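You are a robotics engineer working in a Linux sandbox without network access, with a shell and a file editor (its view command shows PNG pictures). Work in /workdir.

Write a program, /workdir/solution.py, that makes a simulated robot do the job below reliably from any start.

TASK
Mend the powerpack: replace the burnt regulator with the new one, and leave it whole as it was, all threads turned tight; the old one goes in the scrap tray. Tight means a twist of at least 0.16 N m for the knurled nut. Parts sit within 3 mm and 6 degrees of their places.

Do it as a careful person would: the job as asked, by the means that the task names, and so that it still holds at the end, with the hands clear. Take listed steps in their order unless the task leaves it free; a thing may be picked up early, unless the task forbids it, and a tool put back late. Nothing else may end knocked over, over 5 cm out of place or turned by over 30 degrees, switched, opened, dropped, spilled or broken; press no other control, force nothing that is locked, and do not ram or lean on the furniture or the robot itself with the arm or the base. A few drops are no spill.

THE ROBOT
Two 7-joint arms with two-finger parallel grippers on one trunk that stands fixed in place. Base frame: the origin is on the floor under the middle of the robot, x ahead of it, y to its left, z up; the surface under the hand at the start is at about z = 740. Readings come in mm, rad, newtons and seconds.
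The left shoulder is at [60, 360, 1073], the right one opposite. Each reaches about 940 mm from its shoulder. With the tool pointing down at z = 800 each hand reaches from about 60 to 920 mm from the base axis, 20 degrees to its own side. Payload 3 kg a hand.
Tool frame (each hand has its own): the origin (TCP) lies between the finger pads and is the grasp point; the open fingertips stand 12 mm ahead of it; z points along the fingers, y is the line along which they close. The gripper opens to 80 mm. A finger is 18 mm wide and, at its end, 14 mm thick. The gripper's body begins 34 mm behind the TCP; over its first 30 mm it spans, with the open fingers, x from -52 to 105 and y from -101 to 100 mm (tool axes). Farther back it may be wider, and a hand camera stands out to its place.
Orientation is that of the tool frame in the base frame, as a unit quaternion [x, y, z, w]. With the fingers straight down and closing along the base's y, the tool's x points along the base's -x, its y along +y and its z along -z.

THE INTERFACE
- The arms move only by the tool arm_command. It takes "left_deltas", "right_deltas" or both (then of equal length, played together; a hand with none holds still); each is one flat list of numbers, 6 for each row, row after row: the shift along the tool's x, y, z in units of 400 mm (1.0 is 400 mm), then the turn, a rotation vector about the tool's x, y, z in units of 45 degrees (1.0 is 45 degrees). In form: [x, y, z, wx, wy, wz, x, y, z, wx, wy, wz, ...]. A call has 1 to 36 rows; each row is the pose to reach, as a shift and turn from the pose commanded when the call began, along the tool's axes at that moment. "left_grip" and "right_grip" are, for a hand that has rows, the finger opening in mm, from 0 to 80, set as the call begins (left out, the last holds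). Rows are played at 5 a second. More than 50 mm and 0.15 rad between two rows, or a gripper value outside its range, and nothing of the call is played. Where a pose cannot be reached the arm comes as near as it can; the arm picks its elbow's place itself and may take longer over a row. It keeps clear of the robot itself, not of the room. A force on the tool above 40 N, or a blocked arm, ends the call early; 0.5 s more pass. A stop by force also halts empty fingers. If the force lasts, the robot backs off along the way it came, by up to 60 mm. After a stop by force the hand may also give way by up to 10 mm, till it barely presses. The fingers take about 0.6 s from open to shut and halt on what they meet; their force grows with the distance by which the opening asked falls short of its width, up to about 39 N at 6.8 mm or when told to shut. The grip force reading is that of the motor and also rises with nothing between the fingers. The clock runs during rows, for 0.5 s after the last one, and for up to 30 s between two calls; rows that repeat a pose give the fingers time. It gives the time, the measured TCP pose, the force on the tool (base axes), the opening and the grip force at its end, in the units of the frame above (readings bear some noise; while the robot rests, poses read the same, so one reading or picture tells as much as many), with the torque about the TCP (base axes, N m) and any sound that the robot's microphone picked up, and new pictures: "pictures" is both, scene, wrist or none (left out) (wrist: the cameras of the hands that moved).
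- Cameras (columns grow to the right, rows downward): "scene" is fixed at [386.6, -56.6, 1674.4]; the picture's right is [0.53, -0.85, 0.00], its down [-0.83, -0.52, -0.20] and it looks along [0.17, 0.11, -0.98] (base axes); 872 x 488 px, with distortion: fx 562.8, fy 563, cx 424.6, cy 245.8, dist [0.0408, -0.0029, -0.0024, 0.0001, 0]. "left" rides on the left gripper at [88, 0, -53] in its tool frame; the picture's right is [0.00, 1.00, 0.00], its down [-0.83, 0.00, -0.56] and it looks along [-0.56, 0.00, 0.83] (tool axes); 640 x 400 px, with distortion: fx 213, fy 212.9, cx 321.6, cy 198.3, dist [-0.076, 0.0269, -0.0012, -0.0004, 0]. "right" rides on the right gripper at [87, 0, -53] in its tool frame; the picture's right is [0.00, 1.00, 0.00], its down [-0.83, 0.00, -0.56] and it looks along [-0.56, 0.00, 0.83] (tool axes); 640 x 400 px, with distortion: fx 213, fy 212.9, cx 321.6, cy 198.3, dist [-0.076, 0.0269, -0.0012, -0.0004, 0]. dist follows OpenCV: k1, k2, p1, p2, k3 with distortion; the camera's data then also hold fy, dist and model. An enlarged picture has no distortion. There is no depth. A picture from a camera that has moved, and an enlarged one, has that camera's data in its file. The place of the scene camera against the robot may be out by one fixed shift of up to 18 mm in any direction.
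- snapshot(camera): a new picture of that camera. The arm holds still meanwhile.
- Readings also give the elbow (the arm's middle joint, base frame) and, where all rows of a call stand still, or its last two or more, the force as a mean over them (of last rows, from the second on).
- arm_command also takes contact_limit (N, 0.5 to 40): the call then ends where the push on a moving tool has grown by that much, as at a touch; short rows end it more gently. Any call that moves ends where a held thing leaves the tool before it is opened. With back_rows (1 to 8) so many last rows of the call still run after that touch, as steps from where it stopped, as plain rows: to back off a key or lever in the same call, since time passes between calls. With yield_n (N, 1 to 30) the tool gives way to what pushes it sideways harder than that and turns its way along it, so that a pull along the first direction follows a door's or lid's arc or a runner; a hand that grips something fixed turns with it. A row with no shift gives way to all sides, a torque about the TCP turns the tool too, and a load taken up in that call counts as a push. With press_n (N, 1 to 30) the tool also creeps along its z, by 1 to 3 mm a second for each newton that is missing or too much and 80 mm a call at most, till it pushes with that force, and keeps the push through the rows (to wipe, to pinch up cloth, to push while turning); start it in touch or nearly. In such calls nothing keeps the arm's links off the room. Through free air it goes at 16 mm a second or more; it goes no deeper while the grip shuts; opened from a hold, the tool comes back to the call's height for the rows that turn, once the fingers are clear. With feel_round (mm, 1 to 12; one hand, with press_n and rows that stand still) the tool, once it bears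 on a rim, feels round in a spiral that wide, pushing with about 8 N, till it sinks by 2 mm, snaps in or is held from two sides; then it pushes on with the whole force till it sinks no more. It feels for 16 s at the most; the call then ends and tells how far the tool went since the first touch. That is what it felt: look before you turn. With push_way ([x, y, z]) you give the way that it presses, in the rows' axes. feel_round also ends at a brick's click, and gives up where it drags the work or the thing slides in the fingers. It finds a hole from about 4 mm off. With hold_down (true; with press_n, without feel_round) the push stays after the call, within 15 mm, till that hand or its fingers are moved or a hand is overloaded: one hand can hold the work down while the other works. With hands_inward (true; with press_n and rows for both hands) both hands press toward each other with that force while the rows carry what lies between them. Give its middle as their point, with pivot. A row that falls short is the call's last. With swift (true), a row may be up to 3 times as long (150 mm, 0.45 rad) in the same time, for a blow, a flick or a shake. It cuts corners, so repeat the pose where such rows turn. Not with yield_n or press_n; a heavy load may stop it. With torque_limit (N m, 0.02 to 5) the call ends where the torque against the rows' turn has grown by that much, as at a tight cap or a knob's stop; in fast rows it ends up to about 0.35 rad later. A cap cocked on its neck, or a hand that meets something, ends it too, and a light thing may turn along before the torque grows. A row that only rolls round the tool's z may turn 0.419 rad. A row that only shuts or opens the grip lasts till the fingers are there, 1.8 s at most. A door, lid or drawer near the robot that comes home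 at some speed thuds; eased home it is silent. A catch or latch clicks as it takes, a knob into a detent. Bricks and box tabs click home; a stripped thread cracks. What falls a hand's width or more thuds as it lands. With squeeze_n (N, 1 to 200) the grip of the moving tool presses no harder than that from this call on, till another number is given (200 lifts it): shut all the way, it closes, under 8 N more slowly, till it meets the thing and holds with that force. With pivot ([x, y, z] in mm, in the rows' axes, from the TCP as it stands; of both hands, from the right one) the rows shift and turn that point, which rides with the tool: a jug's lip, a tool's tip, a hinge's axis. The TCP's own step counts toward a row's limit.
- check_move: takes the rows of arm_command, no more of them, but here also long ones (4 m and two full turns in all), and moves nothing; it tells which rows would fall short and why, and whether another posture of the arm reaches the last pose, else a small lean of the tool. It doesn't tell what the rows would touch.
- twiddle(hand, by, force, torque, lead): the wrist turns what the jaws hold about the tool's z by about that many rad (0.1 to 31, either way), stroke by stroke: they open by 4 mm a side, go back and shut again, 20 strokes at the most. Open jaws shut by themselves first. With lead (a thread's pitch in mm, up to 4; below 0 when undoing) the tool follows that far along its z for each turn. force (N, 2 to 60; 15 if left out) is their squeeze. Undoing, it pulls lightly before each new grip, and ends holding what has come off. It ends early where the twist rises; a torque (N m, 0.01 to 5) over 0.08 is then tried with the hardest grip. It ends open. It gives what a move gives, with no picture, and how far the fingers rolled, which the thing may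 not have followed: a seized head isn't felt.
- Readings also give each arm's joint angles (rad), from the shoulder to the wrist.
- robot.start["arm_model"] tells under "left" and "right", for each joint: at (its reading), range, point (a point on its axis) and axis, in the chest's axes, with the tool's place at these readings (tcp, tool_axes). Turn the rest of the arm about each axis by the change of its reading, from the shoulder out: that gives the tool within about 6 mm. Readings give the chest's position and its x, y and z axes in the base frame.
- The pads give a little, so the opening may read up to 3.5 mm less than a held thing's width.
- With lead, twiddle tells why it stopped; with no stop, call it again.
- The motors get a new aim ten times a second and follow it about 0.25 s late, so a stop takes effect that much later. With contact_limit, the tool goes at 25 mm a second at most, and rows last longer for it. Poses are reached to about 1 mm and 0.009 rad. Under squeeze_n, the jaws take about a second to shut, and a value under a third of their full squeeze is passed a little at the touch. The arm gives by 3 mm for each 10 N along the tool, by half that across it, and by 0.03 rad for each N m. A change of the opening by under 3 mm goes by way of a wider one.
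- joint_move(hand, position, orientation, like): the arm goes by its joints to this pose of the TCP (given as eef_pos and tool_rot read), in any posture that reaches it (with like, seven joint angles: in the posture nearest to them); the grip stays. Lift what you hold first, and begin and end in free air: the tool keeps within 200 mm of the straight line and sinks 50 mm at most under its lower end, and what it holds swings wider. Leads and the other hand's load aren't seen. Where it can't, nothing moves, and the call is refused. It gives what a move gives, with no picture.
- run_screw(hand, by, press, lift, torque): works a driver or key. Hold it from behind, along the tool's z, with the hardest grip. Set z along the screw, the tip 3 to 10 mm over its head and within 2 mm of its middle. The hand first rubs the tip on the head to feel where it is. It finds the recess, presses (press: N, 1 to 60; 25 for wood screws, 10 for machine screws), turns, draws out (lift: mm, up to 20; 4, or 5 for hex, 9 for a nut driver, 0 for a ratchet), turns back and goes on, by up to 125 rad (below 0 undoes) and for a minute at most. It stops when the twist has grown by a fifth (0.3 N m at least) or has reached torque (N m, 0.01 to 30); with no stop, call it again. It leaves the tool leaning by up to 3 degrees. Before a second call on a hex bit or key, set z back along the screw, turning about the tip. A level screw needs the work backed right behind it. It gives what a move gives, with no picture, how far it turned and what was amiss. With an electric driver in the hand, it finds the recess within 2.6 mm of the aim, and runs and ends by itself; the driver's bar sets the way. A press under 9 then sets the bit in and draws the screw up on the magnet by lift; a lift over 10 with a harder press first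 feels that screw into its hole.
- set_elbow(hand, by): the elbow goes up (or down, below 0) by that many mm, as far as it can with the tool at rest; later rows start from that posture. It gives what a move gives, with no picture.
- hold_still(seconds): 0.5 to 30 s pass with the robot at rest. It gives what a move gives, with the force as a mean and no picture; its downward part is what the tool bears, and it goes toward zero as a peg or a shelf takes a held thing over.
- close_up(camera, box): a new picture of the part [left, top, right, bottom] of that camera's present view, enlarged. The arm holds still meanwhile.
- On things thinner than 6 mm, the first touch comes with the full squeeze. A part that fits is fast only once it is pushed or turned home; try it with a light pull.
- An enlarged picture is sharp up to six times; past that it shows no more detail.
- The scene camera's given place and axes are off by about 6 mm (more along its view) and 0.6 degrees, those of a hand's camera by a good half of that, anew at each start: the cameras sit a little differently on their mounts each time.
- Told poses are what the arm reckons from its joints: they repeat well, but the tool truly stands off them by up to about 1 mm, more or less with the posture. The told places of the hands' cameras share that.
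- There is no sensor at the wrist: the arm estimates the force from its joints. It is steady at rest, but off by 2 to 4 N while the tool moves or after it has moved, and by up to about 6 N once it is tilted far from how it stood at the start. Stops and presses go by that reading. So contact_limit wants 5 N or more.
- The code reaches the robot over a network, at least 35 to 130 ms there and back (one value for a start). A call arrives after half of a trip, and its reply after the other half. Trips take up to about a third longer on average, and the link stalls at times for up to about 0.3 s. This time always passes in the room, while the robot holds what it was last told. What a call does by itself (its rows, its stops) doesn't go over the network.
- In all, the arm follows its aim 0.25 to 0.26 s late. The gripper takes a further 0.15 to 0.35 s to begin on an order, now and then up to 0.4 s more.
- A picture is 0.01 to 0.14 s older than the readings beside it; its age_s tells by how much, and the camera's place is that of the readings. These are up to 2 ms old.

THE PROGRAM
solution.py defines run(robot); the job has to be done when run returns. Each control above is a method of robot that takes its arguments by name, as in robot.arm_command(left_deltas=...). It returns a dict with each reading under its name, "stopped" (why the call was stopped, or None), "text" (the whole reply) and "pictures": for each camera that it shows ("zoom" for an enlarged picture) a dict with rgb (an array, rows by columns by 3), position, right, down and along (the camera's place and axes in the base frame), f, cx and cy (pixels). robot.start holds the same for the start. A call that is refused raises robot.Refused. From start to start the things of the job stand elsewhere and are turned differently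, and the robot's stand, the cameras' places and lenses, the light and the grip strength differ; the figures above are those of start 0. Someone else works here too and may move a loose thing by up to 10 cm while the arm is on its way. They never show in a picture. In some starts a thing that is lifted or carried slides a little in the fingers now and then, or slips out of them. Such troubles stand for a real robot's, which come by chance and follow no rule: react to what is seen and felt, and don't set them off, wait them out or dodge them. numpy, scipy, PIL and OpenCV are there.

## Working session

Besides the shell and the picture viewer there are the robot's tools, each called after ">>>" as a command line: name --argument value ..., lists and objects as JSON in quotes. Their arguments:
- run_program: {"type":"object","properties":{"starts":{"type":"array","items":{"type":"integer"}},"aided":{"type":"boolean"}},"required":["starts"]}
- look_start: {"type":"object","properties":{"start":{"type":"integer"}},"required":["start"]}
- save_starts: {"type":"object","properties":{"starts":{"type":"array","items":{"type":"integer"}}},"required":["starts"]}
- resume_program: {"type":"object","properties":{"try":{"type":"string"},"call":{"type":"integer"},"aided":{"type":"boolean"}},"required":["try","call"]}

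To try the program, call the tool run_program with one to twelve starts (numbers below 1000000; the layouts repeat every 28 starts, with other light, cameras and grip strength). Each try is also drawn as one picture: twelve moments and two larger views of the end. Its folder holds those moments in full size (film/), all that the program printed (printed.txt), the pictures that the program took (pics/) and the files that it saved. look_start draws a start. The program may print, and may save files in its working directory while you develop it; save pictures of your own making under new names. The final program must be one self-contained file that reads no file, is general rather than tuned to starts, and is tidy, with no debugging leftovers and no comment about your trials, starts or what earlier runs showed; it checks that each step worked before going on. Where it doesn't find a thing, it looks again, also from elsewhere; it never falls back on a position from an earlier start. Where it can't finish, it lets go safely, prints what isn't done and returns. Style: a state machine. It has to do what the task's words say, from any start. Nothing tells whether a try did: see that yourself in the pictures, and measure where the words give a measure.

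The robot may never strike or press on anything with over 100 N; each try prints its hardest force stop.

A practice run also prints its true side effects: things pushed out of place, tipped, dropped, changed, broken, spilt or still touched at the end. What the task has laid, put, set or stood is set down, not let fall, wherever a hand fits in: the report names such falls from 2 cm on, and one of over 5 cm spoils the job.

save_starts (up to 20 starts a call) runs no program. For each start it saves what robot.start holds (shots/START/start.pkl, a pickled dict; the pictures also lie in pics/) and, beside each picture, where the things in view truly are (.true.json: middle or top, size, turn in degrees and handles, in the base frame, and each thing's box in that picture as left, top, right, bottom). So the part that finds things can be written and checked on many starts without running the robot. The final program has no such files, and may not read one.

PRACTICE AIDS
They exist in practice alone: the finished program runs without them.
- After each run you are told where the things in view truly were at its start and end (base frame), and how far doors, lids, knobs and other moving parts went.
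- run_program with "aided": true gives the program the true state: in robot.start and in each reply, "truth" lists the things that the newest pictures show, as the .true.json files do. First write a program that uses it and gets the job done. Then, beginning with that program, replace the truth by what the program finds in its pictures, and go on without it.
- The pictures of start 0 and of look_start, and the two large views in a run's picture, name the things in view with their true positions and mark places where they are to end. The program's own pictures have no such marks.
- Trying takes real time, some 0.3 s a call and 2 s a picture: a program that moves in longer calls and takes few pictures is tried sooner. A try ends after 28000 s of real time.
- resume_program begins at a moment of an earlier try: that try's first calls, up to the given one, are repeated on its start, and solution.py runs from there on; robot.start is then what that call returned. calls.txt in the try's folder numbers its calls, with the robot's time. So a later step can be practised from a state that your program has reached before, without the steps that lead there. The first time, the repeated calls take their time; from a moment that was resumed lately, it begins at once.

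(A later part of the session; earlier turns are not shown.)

```bash
cd /workdir; cat dev/src/70_job.py; cat dev/src/60_crew.py
```

```text
# ---------------------------------------------------------------- the job

TIGHT = 0.3             # N m: the twist to which the nut is turned, well over what counts as tight
LEAST_TIGHT = 0.2       # and what will do where the fingers slip before that
LAST_NIP = 15 * DEG     # a further turn, which makes up for the doubt in the twist's reading
MOST_SETBACKS = 9       # in any one state


class State(Enum):
    """The steps of the job, in their order."""
    SURVEY = "find the table and the things on it"
    MAKE_ROOM = "draw the pack off the wall if the hands need the room"
    UNDO_NUT = "undo the nut and lay it aside"
    LIFT_COVER = "lay the cover aside"
    LIFT_SINK = "lay the heat sink aside"
    SCRAP_OLD = "put the burnt regulator in the scrap tray"
    FIT_NEW = "seat the new regulator"
    FIT_SINK = "seat the heat sink"
    FIT_COVER = "seat the cover"
    START_NUT = "start the nut on its thread"
    TIGHTEN_NUT = "turn the nut tight"
    PUT_BACK = "put the pack back where it stood"
    WITHDRAW = "take the hands clear"
    DONE = "nothing"

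    def onward(self):
        """This state and those after it."""
        states = list(State)
        return states[states.index(self):]


class Job(Crew):
    """One method for each state; it ends well or raises a Setback."""

    def survey(self):
        scene = self.scene
        unsure = [arm for arm in self.arms if not arm.calibrate()]
        views = {arm: arm.snapshot() for arm in self.arms}
        scene.table = Table.find(views.values()) or Table.find([self.overview()])
        if scene.table is None:
            raise Setback("the table is not in sight")
        for arm in unsure:
            self.travel(arm, scene.lookout(arm, 0))
            arm.calibrate()
        for thing in (scene.cover, scene.new, scene.tray):
            self.find(thing, None if any(arm.parked for arm in self.arms) else views)

    def make_room(self):
        goal = self.scene.roomier_place(self.scene.base.pose if self.home is None else self.home)
        if goal is not None:
            self.move_pack(goal, 6)

    def undo_nut(self):
        scene, nut = self.scene, self.scene.nut
        self.make_ready(nut)
        if not nut.seated:
            self.lay_aside(nut, scene.nut_spots)
            return
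        arm, sweep = self.reach_for_nut(undoing=True)
        while True:
            self.stroke(arm, -sweep, HARDEST if scene.undone < 0.3 else FIRM, 0.4)
            if scene.undone > THREAD_TURNS - 1.5 and self.nut_is_free(arm):
                break
            if scene.undone > 3 * THREAD_TURNS:
                raise Setback("the nut does not come off")
            self.swing_back(arm, sweep)
        scene.undone = THREAD_TURNS
        hold = tool_down((0, 0, nut.handle[1]), 0)
        nut.pose = arm.aim @ inverse(hold)
        self.take(nut, Grasp(arm, hold, arm.gap))
        self.lay(arm, scene.resting_place(arm, scene.nut_spots(nut)))

    def lift_cover(self):
        self.lay_aside(self.scene.cover, self.scene.table_spots)

    def lift_sink(self):
        self.lay_aside(self.scene.sink, self.scene.table_spots)

    def scrap_old(self):
        scene, old, tray = self.scene, self.scene.old, self.scene.tray
        self.locate(tray)
        self.locate(old)
        # One that has slipped into the tray is set down anew only where that is easy.
        easy = tilt_of(old.pose) < TOPPLED and any(grasp.cost < BRUSH_COST for grasp in scene.takes(old))
        if easy or not scene.in_tray(old):
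            self.make_ready(old)
            arm, goal = self.fetch(old, scene.tray_spots, lambda grasp: True)
            goal = inverse(tray.pose) @ goal
            self.travel(arm, self.above(arm, tray.pose @ goal @ inverse(arm.held)))
            self.watch(arm, tray, 12)
            self.lay(arm, tray.pose @ goal)
            self.watch(arm, tray, 4)
        if not scene.in_tray(old):
            raise Setback("the burnt regulator is not in the tray")
        scene.things.remove(old)

    def fit_new(self):
        self.fit(self.scene.new)

    def fit_sink(self):
        self.fit(self.scene.sink)

    def fit_cover(self):
        self.fit(self.scene.cover)

    def start_nut(self):
        scene, nut = self.scene, self.scene.nut
        self.make_ready(nut)
        if nut.seated:
            # It has slipped on to its stud, and may sit cocked there.
            self.undo_nut()
        self.fit(scene.cover)       # in case it had to come off for the hand to get at the nut
        scene.undone = THREAD_TURNS
        strokes = self.strokes()
        arm, goal = self.fetch(nut, scene.seat_spots, lambda grasp: grasp.arm is strokes.arm and not grasp.lean)
        sweep = strokes.last - strokes.first

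        def takes_thread():
            arm.roll(sweep, 0.14, press_n=4, free=False)
            if arm.holds() and not self.nut_is_free(arm):
                return True
            arm.roll(-sweep, free=False)
            return False

        self.insert(arm, spun(goal, strokes.last - yaw_of(goal @ inverse(arm.held))), takes_thread)
        nut.seated, scene.undone = True, THREAD_TURNS - sweep / math.tau
        self.release(arm)

    def tighten_nut(self):
        scene = self.scene
        arm, sweep = self.reach_for_nut(undoing=False)
        while scene.undone > 0:
            turned = self.stroke(arm, min(sweep, math.tau * scene.undone + 0.1), FIRM, 0.3, 0.25)
            self.swing_back(arm, -turned)
            if turned < 0.1:
                break
        self.twist_home(arm, sweep)

    def put_back(self):
        if self.home is not None:
            self.move_pack(self.home, 1.5)
            if self.scene.strokes().arm:
                self.twist_home(*self.reach_for_nut(undoing=False))

    def withdraw(self):
        for arm in self.arms:
            if self.scene.table and not arm.parked:
                self.park(arm)

    def left_to_do(self, state):
        """The steps from this one on, less those that are not needed."""
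        needless = {State.PUT_BACK: self.home is None, State.WITHDRAW: all(arm.parked for arm in self.arms)}
        return [step.value for step in state.onward()[:-1] if not needless.get(step)]

    # ------------------------------------------------------------ what the states share

    def lay_aside(self, part, spots):
        self.make_ready(part)
        if not self.scene.on_table(part):
            self.lay(*self.fetch(part, spots, is_upright))

    def fit(self, part):
        scene = self.scene
        self.make_ready(part)
        if part.seated:
            return
        arm, goal = self.fetch(part, scene.seat_spots, is_upright)
        self.insert(arm, goal)
        part.pose, part.fallen = goal, True
        self.release(arm)
        self.watch(arm, part, 3)
        scene.settle(part)
        if not part.seated:
            raise Setback(f"the {part.name} is not on its seat")

    # ------------------------------------------------------------ the nut on its stud

    def strokes(self):
        strokes = self.scene.strokes()
        if strokes.arm is None:
            raise Setback("no hand can turn the nut where the pack stands")
        return strokes

    def reach_for_nut(self, undoing):
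        """Bring the open fingers round the nut, ready for a stroke; gives the arm and its sweep."""
        nut, strokes = self.scene.nut, self.strokes()
        nut.pose = self.scene.seat_of(nut)
        hold = tool_down((0, 0, nut.handle[1]), (strokes.first if undoing else strokes.last) - yaw_of(nut.pose))
        self.reach_for(nut, Grasp(strokes.arm, hold, nut.handle[3]))
        return strokes.arm, strokes.last - strokes.first

    def stroke(self, arm, angle, squeeze, turn, torque=None):
        """Grip the nut and turn it in rows of that turn, up to the torque; gives how far it went."""
        self.grip(arm, self.scene.nut, self.scene.nut.handle[3], squeeze)
        before = arm.aim
        arm.roll(angle, turn, free=False, **({"torque_limit": torque} if torque else {}))
        turned = offset(before, arm.aim)[5]
        self.scene.undone -= turned / math.tau
        return turned

    def swing_back(self, arm, angle):
        """Open the fingers, turn them back round the nut and follow it along its thread."""
        scene, nut = self.scene, self.scene.nut
        arm.set_fingers(NUT_OPENING)
        self.must(arm, arm.roll(angle), "turning back")
        place = (*nut.pose[:2, 3], scene.seat_of(nut)[2, 3] + nut.handle[1])
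        self.must(arm, arm.move(tool_down(place, yaw_of(arm.aim))), "at the nut")

    @staticmethod
    def nut_is_free(arm):
        """Pull lightly at the gripped nut; a free one stays raised."""
        before = arm.pose[2, 3]
        arm.rise(2.2, free=False)
        if arm.pose[2, 3] - before > 1.3:
            return True
        arm.rise(-2.2, free=False)
        return False

    def twist_home(self, arm, sweep):
        """Turn the nut slowly with the hardest grip, till three times running the twist rises to tight."""
        sweep, twist, stops = min(sweep, 60 * DEG), TIGHT, 0
        for _ in range(20):
            turned = self.stroke(arm, sweep, HARDEST, 0.04, twist)
            stops = stops + 1 if "torque" in (arm.reading["stopped"] or "") else 0
            self.swing_back(arm, -turned)
            if stops == 3:
                self.swing_back(arm, -self.stroke(arm, LAST_NIP, HARDEST, 0.04, twist + 0.15))
                self.scene.undone = 0
                self.release(arm)
                return
            if not stops and self.scene.undone < -0.25:
                twist = max(twist - 0.04, LEAST_TIGHT)
        raise Setback("the nut does not get tight")


def run(robot):
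    job, state, setbacks = Job(robot), State.SURVEY, 0
    while state is not State.DONE and setbacks <= MOST_SETBACKS + 2:
        try:
            if setbacks:
                job.let_go()
            if setbacks >= MOST_SETBACKS:
                job.withdraw()
                break
            if setbacks >= 2:
                job.review()
            getattr(job, state.name.lower())()
            state, setbacks = state.onward()[1], 0
        except (Setback, robot.Refused) as setback:
            print(f"Setback while trying to {state.value}: {setback}.")
            setbacks += 1
    if state is State.DONE:
        print("The powerpack is mended.")
    else:
        print("Not done:", "; ".join(job.left_to_do(state)) + ".")


# ---------------------------------------------------------------- handling things

TRAVEL_Z = TABLE_Z + 95     # clear of all that stands on the table
HOVER = 70.0                # over a grasp, the height from which the camera has a good view
NEAR = 22.0                 # and the height at which the fingertips just clear the thing
ELBOW_ROOM = 200.0          # what the elbow is to keep off the wall
SURE = 0.5                  # the share of a thing's edges that has to match
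SURER = 0.6                 # and of one that may lie any way up
FIRM, HARDEST = 25, 200     # squeezes

# How a held thing may stray in the tool's axes; the nut lies in the grooves of the pads.
IN_HAND = (6, 0.3, 6, 0.01, 0.15, 0.01)
IN_GROOVES = (0.15, 0.15, 6, 0.005, 0.02, 0.005)

# Where else a part is tried that does not go on its seat, in the base's axes.
FEELERS = ((0, 0), (-0.9, 0), (0.9, 0), (0, -0.9), (0, 0.9), (0, 0))


class Crew:
    """Both arms at the table: they look, pick up, lay down and seat."""

    def __init__(self, robot):
        self.robot = robot
        self.arms = [Arm(robot, hand) for hand in ("left", "right")]
        self.scene = Scene(self.arms)
        self.home = None        # the pose that the pack was moved away from

    # ------------------------------------------------------------ getting about

    @staticmethod
    def must(arm, arrived, doing):
        if not arrived:
            raise Setback(f"the {arm.hand} arm stopped {doing}: {arm.reading['stopped'] or 'out of reach'}")

    @staticmethod
    def above(arm, tool):
        """The tool pose raised till hand and load clear all that is on the table."""
        return shifted(tool, UP * max(TRAVEL_Z - arm.bulk(tool)[:, 2].min(), 0))

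    def hover(self, arm, tool):
        return self.above(arm, shifted(tool, UP * HOVER))

    def fly(self, arm, goal, grip=None):
        """Go up, then across, clear of the wall and within reach, to a goal in free air."""
        table, start = self.scene.table, self.above(arm, arm.aim)
        if start[2, 3] > arm.aim[2, 3] + 4:
            self.must(arm, arm.move(start, 20), "rising")
        keep, poses = min(table.to_wall(np.vstack([arm.bulk(start), arm.bulk(goal)])).min(), 25), [arm.aim]
        reach = max(arm.posture(start)[0], arm.posture(goal)[0], WRIST_EASY)
        for pose in path(start, goal, 30, spin=arm.spin_between(start, goal)):
            pose = arm.drawn_in(self.above(arm, pose), reach)
            poses += path(poses[-1], table.off_wall(pose, arm.bulk(pose), keep), 45, 0.145)
        del poses[0]
        while poses:
            count = self.mind_elbow(arm)
            self.must(arm, arm.play(poses[:count], grip), "on its way")
            poses, grip = poses[count:], None
        self.mind_elbow(arm)

    def mind_elbow(self, arm):
        """Raise an elbow that has swung out towards the wall; gives for how many rows it is safe now."""
        if self.scene.table.to_wall(arm.elbow) < ELBOW_ROOM:
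            arm.raise_elbow()
        return max(int(self.scene.table.to_wall(arm.elbow) - ELBOW_ROOM) // 12, 5)

    def park(self, arm):
        self.fly(arm, tool_down((305, 271 * arm.side, 1150), -arm.side * 150 * DEG))
        arm.raise_elbow()
        arm.parked = True

    def travel(self, arm, goal, grip=None):
        """Fly to a goal, with the other arm out of the way."""
        for other in self.arms:
            if other is not arm and not other.parked:
                self.park(other)
        arm.parked = False
        if arm.twisted:
            self.fly(arm, self.scene.lookout(arm, 0))
            arm.untwist()
        self.fly(arm, goal, grip)

    # ------------------------------------------------------------ looking

    def overview(self):
        """The view of the scene camera."""
        picture = self.robot.snapshot(camera="scene")["pictures"]["scene"]
        return View(picture, camera_pose(picture))

    def glance(self, arm, thing, pose, doubt):
        """The fit of a thing within doubt (mm) of this pose, from an enlarged picture, or None."""
        picture = arm.zoom(carry(pose, thing.corners(doubt + 3)))
        fit = picture and match(arm.view(picture), thing, pose, doubt)
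        return fit if fit and fit.share >= SURE and fit.matched >= 16 else None

    def examine(self, arm, thing, pose):
        """The fit of a fallen part near this pose, whichever way up it lies, or None."""
        picture = arm.zoom(carry(pose, thing.corners(14)))
        fit = picture and recognise(arm.view(picture), thing, pose)
        sound = fit and fit.share >= SURER and fit.matched >= 16
        return fit if sound and room(carry(fit.pose, thing.core()), self.scene.others(thing)) > INSIDE else None

    def spot(self, views, thing):
        """Fits of a thing in the arms' present views, up to the first one that convinces."""
        scene, fits = self.scene, []
        found = [(score, guess, arm) for arm, view in views.items() for foot in scene.heights(thing)
                 for score, guess in sightings(view, thing, scene.table, foot, scene.others(thing))]
        for _, guess, arm in sorted(found, key=lambda sighting: -sighting[0])[:7]:
            if thing.twofold and thing.pose is not None and guess[:3, 0] @ thing.pose[:3, 0] < 0:
                guess = spun(guess, math.pi)
            tumbled = thing.fallen and thing.solid
            fit = self.examine(arm, thing, guess) if tumbled else self.glance(arm, thing, guess, 12)
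            if fit:
                fits.append(fit)
                if fit.convincing:
                    break
        return fits

    def find(self, thing, views=None):
        """Seek a thing from where the hands are, and then from one lookout after another."""
        thing.lost = True
        lookouts = [(arm, tool) for arm in sorted(self.arms, key=lambda arm: arm.parked)
                    for tool in (self.scene.lookout(arm, along) for along in (0, 0.55, -0.55))
                    if arm.strain(tool) < math.inf]
        fits = self.spot(views or {arm: arm.snapshot() for arm in self.arms if not arm.parked}, thing)
        for arm, tool in lookouts:
            if any(fit.convincing or not thing.fallen for fit in fits):
                break
            self.travel(arm, tool)
            fits += self.spot({arm: arm.snapshot()}, thing)
        if not fits:
            thing.fallen = bool(thing.seat) and not thing.seated
            raise Setback(f"the {thing.name} is nowhere to be seen")
        self.scene.note(thing, max(fits, key=lambda fit: (fit.convincing, fit.merit)).pose)

    def locate(self, thing):
        """Find a thing that was lost, and see from close by how a fallen one lies."""
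        if thing.lost:
            self.find(thing)
        if thing.fallen:
            arm, tool = self.scene.vantage(thing)
            self.travel(arm, tool, WIDEST)
            fit = thing.solid and self.examine(arm, thing, thing.pose)
            if fit:
                thing.pose = fit.pose
            if tilt_of(thing.pose) < TOPPLED:
                self.watch(arm, thing, 3 if fit else 8)
                self.scene.settle(thing)

    def review(self):
        """See anew where the loose things lie."""
        for thing in self.scene.others(self.scene.base):
            if not (thing.seated or thing.fallen or thing.lost):
                self.find(thing)

    def watch(self, arm, thing, doubt):
        """Bring a thing's pose up to date; where it is gone, find it and begin the step anew."""
        fit = self.glance(arm, thing, thing.pose, doubt)
        if fit is None:
            if thing in self.scene.things:
                self.find(self.scene.anchor() if thing.seated else thing)
            raise Setback(f"the {thing.name} was not where it had been seen")
        self.scene.note(thing, fit.pose)

    def check_load(self, arm):
        """Measure how the held thing sits in the fingers; False if the picture leaves that open."""
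        thing = arm.load
        if not arm.holds():
            raise Setback(f"the {thing.name} has slipped from the fingers")
        view = arm.view(arm.zoom(carry(arm.pose @ arm.held, thing.corners(9))), load_hidden=False)
        grooved = thing is self.scene.nut
        aside, leans = ([0], [0]) if grooved else (spaced(9, 1.5), range(-18, 19, 3))
        starts = [view.tool @ make_pose(shift, (0, lean * DEG, 0))
                  for shift in box_points(aside, [0], np.arange(-6, 15, 1.5)) for lean in leans]
        fit = view.best_fit(thing.edges.moved(arm.held), view.tool, starts, IN_GROOVES if grooved else IN_HAND)
        if fit.share >= SURE:
            arm.held = inverse(view.tool) @ fit.pose @ arm.held
        return fit.share >= SURE

    # ------------------------------------------------------------ picking up and letting go

    def reach_for(self, thing, grasp):
        """Bring the open fingers round a thing."""
        arm, scene, planned = grasp.arm, self.scene, thing.pose
        self.travel(arm, self.hover(arm, grasp.tool(planned)), grasp.opening)
        if thing.seated and thing is not scene.anchor():
            self.watch(arm, scene.anchor(), 8)
        self.watch(arm, thing, 8)
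        tool = grasp.tool(thing.pose)
        if planned[:3, 0] @ thing.pose[:3, 0] < 0.8 or scene.effort(arm, tool, grasp.openings, thing) == math.inf:
            raise Setback(f"the {thing.name} lies otherwise than was planned for")
        self.must(arm, arm.move(shifted(tool, UP * NEAR), 15), "coming down")
        self.watch(arm, thing, 2)
        tool = grasp.tool(thing.pose)
        over = shifted(tool, UP * NEAR)
        self.must(arm, arm.play([over] + path(over, tool, 5), contact_limit=8), f"at the {thing.name}")

    @staticmethod
    def grip(arm, thing, width, squeeze):
        arm.set_fingers(0, squeeze_n=squeeze)
        if not -3.5 < arm.gap - width < 2:
            raise Setback(f"the fingers did not close on the {thing.name}")

    def take(self, thing, grasp):
        """Lift the thing that is between the fingers, and see that it came along."""
        arm = grasp.arm
        self.grip(arm, thing, grasp.width, HARDEST if thing is self.scene.cover else FIRM)
        arm.load, arm.held, arm.width = thing, inverse(grasp.hold), arm.gap
        down, guided = arm.aim, 6 if self.scene.on_table(thing) else thing.entry + 4
        if not arm.rise(guided, 5, contact_limit=12, free=False) and arm.holds():
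            arm.load = None
            arm.move(down, 5, contact_limit=20, free=False)
            raise Setback(f"the {thing.name} does not come free")
        thing.seated = thing.fallen = False
        self.must(arm, arm.move(self.above(arm, arm.aim), 20), f"lifting the {thing.name}")
        self.check_load(arm)

    def fetch(self, thing, spots, suits):
        """Take up a thing by a grasp that suits one of its spots; gives the arm and that spot."""
        scene = self.scene
        for _ in range(3):
            plan = scene.plan(thing, spots(thing), suits)
            arm, goal = plan.grasp.arm, plan.goal
            if spots == scene.seat_spots and not plan.relay and not thing.fallen:
                # The pack is measured now, by the same hand, while that is still empty.
                stood = scene.base.pose
                self.travel(arm, self.hover(arm, goal @ plan.grasp.hold), plan.grasp.opening)
                self.watch(arm, scene.anchor(), 8)
                goal = scene.base.pose @ inverse(stood) @ goal
            self.reach_for(thing, plan.grasp)
            self.take(thing, plan.grasp)
            if not plan.relay:
                return arm, goal
            self.lay(arm, goal)
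        raise Setback(f"no grasp suits the {thing.name}")

    def release(self, arm):
        """Open the fingers and draw the hand up and off."""
        if arm.shut:
            arm.set_fingers(round(arm.gap + 9))
        arm.load = None
        self.must(arm, arm.rise(NEAR, 8, contact_limit=10), "leaving")
        self.must(arm, arm.move(self.above(arm, shifted(arm.aim, UP * (HOVER - NEAR))), 25), "leaving")

    def let_go(self):
        """Leave both hands empty and clear of the table; what they hold is set down."""
        for arm in self.arms:
            thing = arm.load
            if thing:
                thing.pose = arm.pose @ arm.held
                if arm.holds():
                    self.lay(arm, self.scene.resting_place(arm, self.scene.table_spots(thing)))
                else:
                    arm.load, thing.lost, thing.fallen = None, True, True
                    arm.set_fingers(round(arm.gap + 9))
            if self.above(arm, arm.aim)[2, 3] > arm.aim[2, 3] + 4:
                self.release(arm)

    # ------------------------------------------------------------ putting down

    def descend(self, arm, goal, height):
        """Bring the held thing down to that height over its goal, and measure it again."""
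        tool = goal @ inverse(arm.held)
        over = at_height(tool, arm.aim[2, 3])
        poses = path(arm.aim, over, 10) + path(over, shifted(tool, UP * height), 5)
        self.must(arm, arm.play(poses, contact_limit=8), f"lowering the {arm.load.name}")
        self.check_load(arm)

    @staticmethod
    def touch_down(arm, goal, height, push):
        """From that height, let the held thing down till it bears; gives how far over its goal it is."""
        tool = goal @ inverse(arm.held)
        over = shifted(tool, UP * height)
        arm.play(path(arm.aim, over, 5) + path(over, shifted(tool, UP * -3.5), 1.5), contact_limit=push, free=False)
        if not arm.holds():
            raise Setback(f"the {arm.load.name} has slipped from the fingers")
        arm.aim = arm.pose
        return arm.pose[2, 3] - tool[2, 3]

    def set_down(self, arm, goal):
        """Bring the held thing to a goal on the table or in the tray, and let go once it bears."""
        thing = arm.load
        self.travel(arm, self.above(arm, goal @ inverse(arm.held)))
        self.check_load(arm)
        self.scene.tried.append(replace(thing, pose=goal))
        self.descend(arm, goal, 6)
        if self.touch_down(arm, goal, 6, 6) > 4:
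            raise Setback(f"something is in the way of the {thing.name}")
        self.scene.tried.clear()
        thing.pose = levelled(goal, carry(goal, thing.underside())[:, 2].min())
        self.release(arm)

    def lay(self, arm, goal):
        """Set the held thing down, and see that it stays there."""
        thing = arm.load
        self.set_down(arm, goal)
        self.watch(arm, thing, 8)

    def insert(self, arm, goal, caught=lambda: True):
        """Bring the held part down on its seat; caught is a further test that it is there."""
        thing, anchor = arm.load, self.scene.anchor()
        self.travel(arm, self.hover(arm, goal @ inverse(arm.held)))
        known = self.check_load(arm) or thing.round
        if not known or carry(arm.held, (thing.handle[0], 0, thing.size[2]))[2] > 7:
            raise Setback(f"the {thing.name} does not sit well enough in the fingers")
        if thing is not self.scene.cover:
            seen = self.glance(arm, anchor, anchor.pose, 3)
            if seen is None or apart(seen.pose, anchor.pose) > 4:
                raise Setback("the pack has been moved")
        clear = thing.entry + 4
        self.descend(arm, goal, clear)
        for feeler in FEELERS:
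            aside = self.scene.base.pose[:3, :2] @ feeler
            height = self.touch_down(arm, shifted(goal, aside), clear, 9)
            self.check_load(arm)
            if height < 2 and tilt_of(arm.pose @ arm.held) < 3 * DEG and caught():
                return
            self.must(arm, arm.rise(clear - height, 5, free=False), f"lifting the {thing.name}")
            self.check_load(arm)
        raise Setback(f"the {thing.name} does not go on its seat")

    # ------------------------------------------------------------ making things handy

    def move_pack(self, goal, within):
        """Carry the pack just off the table, till it stands that near the goal."""
        scene, grip, anchor = self.scene, self.scene.grip_of_pack(), self.scene.anchor()
        while np.linalg.norm(offset(scene.base.pose, goal) * (1, 1, 0, 0, 0, 40)) > within:
            grasp = scene.pack_grasp(goal)
            arm = grasp.arm
            self.reach_for(grip, grasp)
            self.grip(arm, grip, grasp.width, HARDEST)
            if self.home is None:
                self.home = scene.base.pose
            start, end = arm.aim, goal @ inverse(scene.base.pose) @ arm.aim
            self.must(arm, arm.rise(12, 2, free=False), "lifting the pack")
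            arm.play(path(arm.aim, shifted(end, UP * 12), 4, 0.03), free=False)
            arm.rise(start[2, 3] - 5 - arm.aim[2, 3], 1.5, contact_limit=10, free=False)
            scene.note(anchor, levelled(arm.pose @ inverse(start) @ anchor.pose, anchor.pose[2, 3]))
            self.release(arm)
            self.watch(arm, anchor, 8)
            within += 1.5

    def clear_way(self, part):
        """Where no hand gets at a loose part, move cover and pack off it; tells whether that was needed."""
        scene, cover = self.scene, self.scene.cover
        if part.seated or part is cover or scene.takes(part):
            return False
        if cover.seated or room(carry(part.pose, part.corners()), [cover]) < 90:
            clearing = replace(part, size=(190, 190, 60))
            self.lay(*self.fetch(cover, lambda thing: scene.table_spots(thing, [clearing]), is_upright))
        if not scene.takes(part):
            self.move_pack(scene.place_off(part), 6)
        return True

    def make_ready(self, thing):
        """Locate a part and make it fit to be taken; a toppled one is tipped from face to face."""
        scene = self.scene
        for _ in range(6):
            self.locate(thing)
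            if tilt_of(thing.pose) < TOPPLED:
                if self.clear_way(thing):
                    self.lay(*self.fetch(thing, scene.table_spots, lambda grasp: True))
                return
            if not thing.solid:
                break
            lying, top = thing.as_it_lies()
            scene.settle(lying)
            self.clear_way(lying)
            thing.lost = True
            plan = scene.tipping(lying, top)
            self.reach_for(lying, plan.grasp)
            self.take(lying, plan.grasp)
            self.set_down(plan.grasp.arm, plan.goal)
        raise Setback(f"the {thing.name} does not come upright")
```

```bash
cd /workdir; cat dev/src/40_arm.py; cat dev/src/25_things.py
```

```text
# ---------------------------------------------------------------- the arms

ROW_UNITS = np.array([400.0] * 3 + [math.pi / 4] * 3)
MOUNT = make_pose((86.65, 0, -52.8), Rotation.from_matrix(
    [[0, -0.8269, -0.5624], [1, 0, 0], [0, -0.5624, 0.8269]]).as_rotvec())
WRIST_BACK, WRIST_ASIDE = 207.0, 88.0
UPPER_ARM, FOREARM, FOREARM_KINK = 326.6, 392.8, 12 * DEG
WRIST_NEAR, WRIST_EASY, WRIST_LIMIT = 260.0, 670.0, 706.0
MOST_ACROSS = 51 * DEG      # how far an arm reaches across the trunk
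ELBOW_UP = [0, 0, 0, 2.4, 0, 1, 0]


def finger_edges(gap):
    """The edges of the dark finger pads, in the tool's frame."""
    edges = []
    for side in (-1, 1):
        def at(x, y, z):
            return x, side * (gap / 2 + y), z
        edges += [line(at(8.75, 2, 9.68), at(8.75, 7.5, 9.83), (0, 0, 1), DARKER, 5),
                  line(at(8.75, 9.46, 7), at(8.75, 9.46, -4), (0, side, 0), DARKER, 8),
                  line(at(6, 8.05, -5.78), at(-7, 8.05, -5.78), (0, side, 0), DARKER, 7),
                  line(at(-8.75, 1.5, -5.32), at(-8.75, 6.2, -5.44), (-1, 0, 0), DARKER, 5)]
    return joined(edges)


def hand_bodies(gap):
    """The convex parts of the hand that its own camera sees."""
    bodies = [box_points((-35, 35), (-101, 101), (-34, -45))]
    for side in (-1, 1):
        pad = box_points((-10, 10), side * (gap / 2 + np.array([-0.5, 15.5])), (-7, 11.5))
        root = box_points((-13, 13), side * (gap / 2 + np.array([8, 32])), [-36])
        bodies += [pad, np.vstack([pad[np.abs(pad[:, 1]) > gap / 2 + 5], root])]
    return bodies


@lru_cache
def hand_points(gap, side):
    """Points all over the outside of the left (1) or right (-1) hand and its wrist, in the tool's frame."""
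    points = [box_points((-30, -15, 0, 15, 30), spaced(84, 12), [-34]),
              box_points((-30, 30), spaced(84, 21), (-60, -95)),
              box_points((-15, 0, 15), (-101, -92, 92, 101), (-34, -75)),
              box_points(np.linspace(45, 105, 6), spaced(21, 12), [-41]), box_points([105], (-21, 21), [-75]),
              box_points((-52, -41), (-20, 0, 20), [-45]), box_points([-52], (-20, 0, 20), (-70, -95)),
              carry(flat_pose(0, 0, 0, side * 135 * DEG), box_points((66, 88), (-22, 0, 22), (-105, -165)))]
    points += [[radius * heading(k * 30 * DEG) + UP * z for k in range(12)]
               for radius, z in ((55, -120), (65, -207), (55, -260))]
    for outward, z in ((0, 12), (5, 12), (10, 12), (14.5, 12), (16.5, -6), (22, -20), (27, -34)):
        points.append(box_points(spaced(9, 6), (-gap / 2 - outward, gap / 2 + outward), [z]))
    return np.vstack(points)


def path(start, end, step, turn=0.14, spin=None):
    """Even poses from start (left out) to end; spin is the turn about the vertical on the way."""
    spin = wrap(yaw_of(end) - yaw_of(start)) if spin is None else spin
    shift, lean = end[:3, 3] - start[:3, 3], offset(start, spun(end, -spin))[3:]
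    count = max(1, math.ceil(np.linalg.norm(shift) / step),
                math.ceil((abs(spin) + np.linalg.norm(lean)) / turn))
    return [shifted(spun(start @ make_pose(turn=lean * part), spin * part), shift * part)
            for part in np.arange(1, count + 1) / count]


class Arm:
    """One arm with its gripper and camera."""

    def __init__(self, robot, hand):
        self.robot, self.hand, self.reading = robot, hand, robot.start
        model = robot.start["arm_model"][hand]
        self.shoulder = np.add(robot.start["chest position"], model["point"][0])
        self.side = np.sign(self.shoulder[1])
        self.rolls = np.sort(np.multiply(model["range"][6], np.sign(model["axis"][6][2])))
        self.aim = self.pose        # where the tool settles under the present command
        self.settled = 1            # free moves that this estimate rests on
        self.mount = MOUNT          # how the camera truly sits on the tool
        self.told = inverse(MOUNT)  # the tool's pose in the frame that the pictures are told in
        self.told[:3, 3] = carry(inverse(camera_pose(robot.start["pictures"][hand])), self.pose[:3, 3])
        self.load = None            # the thing in the fingers
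        self.held = None            # its pose in the tool's frame
        self.width = None           # the opening that it gave
        self.shut = False
        self.parked = False

    @property
    def pose(self):
        turn = Rotation.from_quat(self.reading[self.hand + "_tool_rot"]).as_rotvec()
        return make_pose(self.reading[self.hand + "_eef_pos"], turn)

    @property
    def gap(self):
        return self.reading[self.hand + "_finger_gap"]

    @property
    def elbow(self):
        return self.reading[self.hand + "_elbow"]

    @property
    def twisted(self):
        """Whether many moves have wound up the upper arm or the forearm about its own axis."""
        joints = self.reading[self.hand + "_joint angles"]
        return abs(joints[2]) > 0.9 or abs(joints[4]) > 1.8

    def holds(self):
        """Whether the load is still between the fingers."""
        return abs(self.gap - self.width) < 3

    # ------------------------------------------------------------ reach

    def posture(self, tools):
        """For one tool pose or many: the wrist's distance from the shoulder, and its roll."""
        x, y, z = np.einsum("...ij,...i->j...", tools[..., :3, :3], self.shoulder - tools[..., :3, 3])
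        middle = self.rolls.mean()
        return np.hypot(np.hypot(x, y) - WRIST_ASIDE, z + WRIST_BACK), middle + wrap(np.arctan2(y, x) - middle)

    def bend(self, tools):
        """How far the hand is bent down from the line of the forearm, with the elbow up."""
        x, y, z = np.moveaxis(tools[..., :3, 3] - self.shoulder, -1, 0)
        out = np.hypot(x, y)
        slope = np.arctan2(-tools[..., 2, 2], (tools[..., 0, 2] * x + tools[..., 1, 2] * y) / out)
        ahead = out - WRIST_BACK * np.cos(slope) - WRIST_ASIDE * np.sin(slope)
        below = -z - WRIST_BACK * np.sin(slope) + WRIST_ASIDE * np.cos(slope)
        reach = np.hypot(ahead, below)
        inner = np.arccos(np.clip((reach ** 2 + FOREARM ** 2 - UPPER_ARM ** 2) / (2 * reach * FOREARM), -1, 1))
        return slope - np.arctan2(below, ahead) - inner - FOREARM_KINK

    def strain(self, tools):
        """A cost that grows towards the limits of the arm, and is infinite beyond them."""
        reach, roll = self.posture(tools)
        spare = np.minimum(roll - self.rolls[0], self.rolls[1] - roll)
        cost = (((reach - np.clip(reach, WRIST_NEAR, WRIST_EASY)) / 10) ** 2
                + (np.maximum(0.2 - self.bend(tools), 0) / 0.1) ** 2
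                + 0.4 * np.abs(roll) + 8 * np.maximum(0.7 - spare, 0))
        x, y, _ = np.moveaxis(tools[..., :3, 3] - self.shoulder, -1, 0)
        across = np.arctan2(-self.side * y, x)
        return np.where((reach < WRIST_LIMIT) & (spare > 0.25) & (across < MOST_ACROSS), cost, np.inf)

    def drawn_in(self, tool, reach):
        """The tool pose, moved towards the shoulder as far as the wrist lies beyond that reach."""
        x, y, _ = self.shoulder - tool[:3, 3]
        return shifted(tool, heading(math.atan2(y, x)) * max(self.posture(tool)[0] - reach, 0))

    def spin_between(self, start, end):
        """The turn about the vertical from one tool pose to another that the wrist can make."""
        roll = self.posture(end)[1] - self.posture(start)[1]
        return roll + wrap(yaw_of(end) - yaw_of(start) - roll)

    def hull(self, tool, gap):
        """Points all over the hand at that pose and opening."""
        return carry(tool, hand_points(round(gap), self.side))

    def bulk(self, tool):
        """Points all over the hand and what it holds now, at that pose."""
        points = self.hull(tool, self.gap)
        return np.vstack([points, carry(tool @ self.held, self.load.corners())]) if self.load else points

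    # ------------------------------------------------------------ moves

    def play(self, poses, grip=None, free=True, **options):
        """Pass through these poses; False if the arm stopped short. Free: nothing is touched."""
        if grip is not None:
            options[self.hand + "_grip"], self.shut = float(grip), grip == 0
        while poses:
            rows = np.array([offset(self.aim, pose) for pose in poses[:36]])
            count = 1 + np.argmax(np.append(np.linalg.norm(rows[:-1, 3:], axis=1) > 2.7, True))
            options[self.hand + "_deltas"] = (rows[:count] / ROW_UNITS).ravel().tolist()
            self.reading = self.robot.arm_command(**options)
            options.pop(self.hand + "_grip", None)
            self.aim, poses = poses[count - 1], poses[count:]
            miss = offset(self.aim, self.pose)
            short = np.linalg.norm(miss[:3]) > 8 or np.linalg.norm(miss[3:]) > 0.1
            if self.reading["stopped"] or short or "press_n" in options:
                self.aim, self.settled = self.pose, 0
                return not self.reading["stopped"] and (not short or "press_n" in options)
            if free:
                self.settled = min(self.settled + 1, 4)
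                self.aim = self.aim @ make_pose(miss[:3] / self.settled, miss[3:] / self.settled)
        return True

    def move(self, goal, step=40.0, **options):
        return self.play(path(self.aim, goal, step), **options)

    def rise(self, by, step=15.0, **options):
        return self.move(shifted(self.aim, UP * by), step, **options)

    def set_fingers(self, gap, **options):
        self.play([self.aim], grip=gap, free=False, **options)

    def roll(self, angle, turn=0.4, **options):
        """Turn the tool about its own z; a positive angle tightens."""
        count = math.ceil(abs(angle) / turn)
        return self.play([self.aim @ flat_pose(0, 0, 0, angle * (k + 1) / count) for k in range(count)],
                         **options)

    def untwist(self):
        """Take a plain posture with the elbow up, nearer the shoulder if need be; the tool swings about."""
        for nearer in (0, 80, 160, 240):
            place = self.drawn_in(self.pose, self.posture(self.pose)[0] - nearer)[:3, 3]
            with suppress(self.robot.Refused):
                self.reading = self.robot.joint_move(hand=self.hand, position=place.tolist(), like=ELBOW_UP,
                                                     orientation=self.reading[self.hand + "_tool_rot"])
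                self.aim, self.settled = self.pose, 1
                return

    def raise_elbow(self):
        with suppress(self.robot.Refused):
            self.reading = self.robot.set_elbow(hand=self.hand, by=100)
            self.aim, self.settled = self.pose, 1

    # ------------------------------------------------------------ the camera

    def calibrate(self):
        """Learn from an enlarged picture of the fingers how the camera truly sits on the hand."""
        picture = self.robot.close_up(camera=self.hand, box=[150, 180, 490, 392])["pictures"]["zoom"]
        edges = finger_edges(self.gap).moved(inverse(MOUNT))
        starts = [make_pose(shift) for shift in box_points(spaced(8, 1.6), spaced(8, 1.6), spaced(16, 2))]
        slack = (2.5, 2.5, 4, 0.0035, 0.0035, 0.0035)
        fit = View(picture, np.eye(4)).best_fit(edges, np.eye(4), starts, slack, step=1.5)
        if fit.share > 0.6:
            self.mount = MOUNT @ inverse(fit.pose)
        return fit.share > 0.6

    def view(self, picture, load_hidden=True):
        tool = camera_pose(picture) @ self.told
        view = View(picture, tool @ self.mount, tool)
        for body in hand_bodies(self.gap):
            view.hide(carry(tool, body))
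        if self.load and load_hidden:
            view.hide(carry(tool @ self.held, self.load.corners(1.5)))
        return view

    def snapshot(self):
        return self.view(self.robot.snapshot(camera=self.hand)["pictures"][self.hand])

    def zoom(self, points):
        """An enlarged picture of these points, or None where they lie outside the camera's field."""
        lens = Lens(self.robot.start["pictures"][self.hand])
        pixels = lens.pixels(carry(inverse(self.pose @ self.mount), points))
        pixels = pixels[pixels[:, 0] > -1e3]
        if not len(pixels):
            return None
        low, high = np.clip(pixels.min(0), 0, lens.size), np.clip(pixels.max(0), 0, lens.size)
        if np.min(high - low) < 8:
            return None
        half = np.max(np.append((high - low) / lens.size, 1 / 6)) * lens.size / 2
        middle = np.clip((low + high) / 2, half, lens.size - half)
        box = np.r_[middle - half, middle + half].round().astype(int).tolist()
        return self.robot.close_up(camera=self.hand, box=box)["pictures"]["zoom"]


# ---------------------------------------------------------------- the things

# Colours, as lowest and highest logs of red/green, blue/green and green, less the table's.
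GREEN = (-0.12, -0.12, -1.2), (0.11, 0.12, 0.7)
BEIGE = (0.24, -0.25, -0.5), (0.46, 0.0, 0.7)
WHITE = (0.12, 0.0, -0.2), (0.42, 0.35, 0.9)
BLUE = (-0.7, 0.3, -1.2), (0.12, 1.0, 0.4)
RED = (0.8, -0.3, -2.0), (2.2, 0.4, 0.2)
BLACK = (0.12, -0.1, -2.5), (0.38, 0.3, -0.4)
GREY = (0.1, 0.0, -1.4), (0.36, 0.25, 1.2)
BROWN = (0.33, -0.15, -1.6), (0.7, 0.12, -0.2)
YELLOW = (0.35, -1.0, -0.9), (0.75, -0.4, 0.5)

PITCH = 1.0         # of the nut's thread, in mm a turn
THREAD_TURNS = 6    # from where the nut takes the thread to where it bears on the cover
HEIGHT_WORTH = 2.5  # heights are known better than places, so a gap over a thing counts for more
INSIDE = -7.0       # the room of a point that surely lies inside a thing


@dataclass
class Patch:
    """A level rectangle of one colour or, with a border, a band round it of any other."""
    colour: tuple
    centre: tuple
    size: tuple
    border: float = 0.0

    def kernel(self, yaw, cell):
        reach = int((math.hypot(*self.centre[:2]) + math.hypot(*self.size) / 2 + self.border) / cell) + 1
        steps = np.arange(-reach, reach + 1) * cell
        local = carry(flat_pose(0, 0, 0, -yaw), level_grid(steps, steps))[..., :2] - self.centre[:2]
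        beyond = np.max(np.abs(local) - np.divide(self.size, 2), -1)
        cells = (beyond > 0) & (beyond <= self.border) if self.border else beyond <= 0
        return (cells / cells.sum()).astype(np.float32)


@dataclass(eq=False)
class Thing:
    """What a thing looks like, in a frame at the middle of its foot, and where it is."""
    name: str
    size: tuple
    edges: Edges
    patches: list
    solid: Edges = None        # its edges from all sides, for a part that may topple
    blocks: list = None        # (x, y, length, width, top) of the room that it takes up
    handle: tuple = None       # (x, z) of the grasp point, and length and width there
    seat: tuple = None         # its place in the frame of the base
    entry: float = 0.0         # how far over its seat it meets what guides it
    twofold: bool = False      # its outline is the same after half a turn
    round: bool = False
    pose: np.ndarray = None
    seated: bool = False
    lost: bool = True          # it has to be sought
    fallen: bool = False       # it may lie askew, or on top of something

    def __post_init__(self):
        self.blocks = self.blocks or [(0, 0, *self.size)]

    @property
    def middle(self):
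        return UP * self.size[2] / 2

    def corners(self, margin=0.0):
        length, width, height = self.size
        a, b = length / 2 + margin, width / 2 + margin
        return box_points((-a, a), (-b, b), (0, height))

    def underside(self):
        length, width, _ = self.size
        return box_points(spaced(length / 2, 12), spaced(width / 2, 12), [0])

    def core(self):
        """Points well inside the thing."""
        return box_points(*(spaced(extent / 2 - 5, 7) for extent in self.size)) + self.middle

    def as_it_lies(self):
        """A toppled part as a thing of its own that stands about level, and where its top points in that."""
        quarter = math.pi / 2
        hinge = math.atan2(-self.pose[2, 0], self.pose[2, 1])
        hinge = hinge if self.round else round(hinge / quarter) * quarter
        tip = math.atan2(*(self.pose @ flat_pose(0, 0, 0, hinge))[2, 1:3])
        if abs(tip - round(tip / quarter) * quarter) < 12 * DEG:
            tip = round(tip / quarter) * quarter
        own = make_pose(turn=(tip, 0, 0)) @ flat_pose(0, 0, 0, -hinge)
        points = carry(own, self.solid.at)
        length, width, height = np.ptp(points, axis=0)
        own = shifted(own, -points.min(0) - (length / 2, width / 2, 0))
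        handle = 0, self.handle[1] + (height - self.size[2]) / 2, length, width
        return Thing(self.name, (length, width, height), self.solid.moved(own), [], handle=handle,
                     entry=self.entry, round=self.round and abs(tip) == math.pi,
                     pose=self.pose @ inverse(own), fallen=True), own[:3, 2]


def room(points, things):
    """How far the nearest of the points keeps off these things; points lie along the last but one axis."""
    least = np.full(points.shape[:-2], np.inf)
    for thing in things:
        x, y, z = np.moveaxis(carry(inverse(thing.pose), points)[..., None], -2, 0)
        at_x, at_y, length, width, top = np.transpose(thing.blocks)
        beside = np.maximum(np.abs(x - at_x) - length / 2, np.abs(y - at_y) - width / 2)
        gaps = np.maximum(beside, HEIGHT_WORTH * (z - top))
        least = np.minimum(least, gaps.min((-1, -2)))
    return least


def make_base():
    edges = (rectangle(35.5, 0, 17.7, 79, 70.1, MORE_RED, (12, 10))
             + rectangle(-47.9, 0, 56.3, 16.1, 40, MORE_BLUE, (4, 8))
             + circle(5, 22, 41.85, 4.8, LIGHTER, 12) + circle(5, -22, 41.85, 4.8, LIGHTER, 12)
             + rectangle(0, 0, 11.6, 163.6, 87.6, DARKER, (12, 6), 8, AVERTED))
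    patches = [Patch(WHITE, (-48, 0, 56), (14, 36)),
               *(Patch(YELLOW, (-48, 27 * side, 55), (18, 10)) for side in (-1, 1)),
               *(Patch(GREEN, (68, 35 * side, 12), (0, 0), 9) for side in (-1, 1))]
    blocks = [(0, 0, 164, 88, 18), (-48, 0, 48, 72, 57), (5, 0, 13, 57, 42), (-14, 0, 10, 10, 72),
              (46, 0, 42, 6, 45)]
    return Thing("powerpack base", (164, 88, 72), edges, patches, blocks=blocks, handle=(-44, 54, 48, 70))


def make_cover():
    edges = (joined(rectangle(47.35 + 6 * k, 0, 65.7, 2.4, 29.8, DARKER, (1, 5), 0.4) for k in range(-3, 4))
             + rectangle(-56.05, 0, 52.7, 38.1, 30.1, MORE_BLUE, (8, 6))
             + rectangle(0, 0, 52.6, 163.55, 87.55, MORE_RED, (12, 8), 8, AVERTED))
    patches = [Patch(BEIGE, (20, 0, 53), (116, 80)), Patch(WHITE, (-56, 0, 53), (34, 26)),
               Patch(BEIGE, (-56, 30, 53), (44, 22)), Patch(BEIGE, (-56, -30, 53), (44, 22)),
               Patch(BEIGE, (0, 0, 53), (168, 92), 12)]
    blocks = [(0, 0, 164, 88, 52.7), (47, 0, 50, 40, 66)]
    return Thing("cover", (164, 88, 66), edges, patches, blocks=blocks, handle=(47, 66.8, 50, 40),
                 seat=(0, 0, 12), entry=11)


def make_nut():
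    edges = (circle(0, 0, 15, 11.17, DARKER, 36, AVERTED).either_way() + circle(0, 0, 15, 2.9, DARKER, 12)
             + circle(0, 0, 4.2, 11.3, DARKER, 36, FACING))
    collar = circle(0, 0, 0, 7.4, DARKER, 20, FACING)
    solid = (drum_outline(11.3, 4.1, 15, LESS_GREEN) + circle(0, 0, 15, 2.9, DARKER, 12).on_face(UP)
             + circle(0, 0, 0, 3.6, DARKER, 12).on_face(-UP) + collar.either_way().on_face(-UP)
             + crease(collar.at, (collar.out - UP) * 0.7, -UP, LESS_GREEN))
    patches = [Patch(BLACK, (0, 0, 10), (18, 18)), Patch(GREY, (0, 0, 10), (36, 36), 9)]
    return Thing("knurled nut", (23, 23, 15), edges, patches, solid, handle=(0, 14.4, 23, 23),
                 seat=(-13.85, 0, 64.7), entry=7.3, round=True)


def pin_holes(z, tint):
    """The two holes, one wide and one narrow, by which a part goes on the pins of the base."""
    return circle(18, 0, z, 3.55, tint, 12) + circle(-18, 0, z, 2.38, tint, 10)


def make_sink():
    rows = (-18, -12, -6.2, 6.2, 12, 18)
    fins = joined(rectangle(0, y, 22, 51.8, 1.9, LIGHTER, (6, 1), 0.5) for y in rows)
    holes = pin_holes(5.1, DARKER).between_walls((0, 1, 0))
    seams = joined(line((-22, 19 * side, 5), (22, 19 * side, 5), UP, DARKER, 10).on_face((0, side, 0))
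                   for side in (-1, 1)).either_way()
    end = (line((26, -16, 0), (26, 16, 0), -UP, DARKER, 8).on_face((1, 0, 0), 0.15)
           + line((26, -3.5, 5), (26, 3.5, 5), (1, 0, 0), DARKER, 5).between_walls((0, 1, 0)))
    edges = fins + seams + (holes + end + end.moved(HALF_TURN)).either_way()
    plate = rectangle(0, 0, 0, 52, 38, LIGHTER, (9, 7), 2, FACING) + pin_holes(0, DARKER)
    comb = joined(rectangle(13.5, y, 26, 17, 1.9, LIGHTER, (4, 0), 0.5) for y in rows).on_face(UP, 0.7)
    comb = comb.moved(make_pose(turn=(0, -math.pi / 2, 0)))
    solid = (fins.on_face(UP, 0.45) + holes.on_face(UP, 0.75) + seams + plate.on_face(-UP)
             + comb + comb.moved(HALF_TURN) + box_outline((52, 38, 22), LIGHTER).either_way())
    patches = [Patch(GREY, (0, 0, 13), (50, 36)), Patch(GREY, (0, 0, 13), (60, 46), 12)]
    return Thing("heat sink", (52, 38, 22), edges, patches, solid, handle=(0, 20, 52, 38),
                 seat=(45.7, 0, 37), entry=8, twofold=True)


def make_regulator(name, colour, label_tint, hole_tint, outline_tint):
    top = rectangle(0, 0, 16, 25.1, 26.1, label_tint, (8, 8), 2) + pin_holes(16, hole_tint)
    edges = top + rectangle(0, 0, 16, 52, 34, outline_tint, (8, 5), 3, AVERTED)
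    solid = top.on_face(UP) + pin_holes(0, hole_tint).on_face(-UP) + box_outline((52, 34, 16), outline_tint)
    patches = [Patch(colour, (-19, 0, 16), (12, 30)), Patch(colour, (19, 0, 16), (12, 30)),
               Patch(colour, (0, 0, 12), (58, 40), 12)]
    return Thing(name, (52, 34, 16), edges, patches, solid, handle=(0, 18, 52, 34),
                 seat=(45.7, 0, 21), entry=24, twofold=True)


def make_tray():
    edges = (rectangle(0, 0, 24, 130, 100, REDDER, (12, 10), 10, AVERTED)
             + rectangle(0, 0, 1, 126, 97, REDDER, (12, 10), 10, FACING))
    patches = [Patch(RED, (0, 0, 24), (128, 98)), Patch(RED, (0, 0, 1), (124, 94)),
               Patch(RED, (0, 0, 13), (134, 104), 15)]
    blocks = [(x, 0, 4, 100, 25) for x in (-63, 63)] + [(0, y, 130, 4, 25) for y in (-48, 48)]
    blocks.append((0, 0, 130, 100, 4))
    return Thing("scrap tray", (130, 100, 25), edges, patches, blocks=blocks, twofold=True)
```

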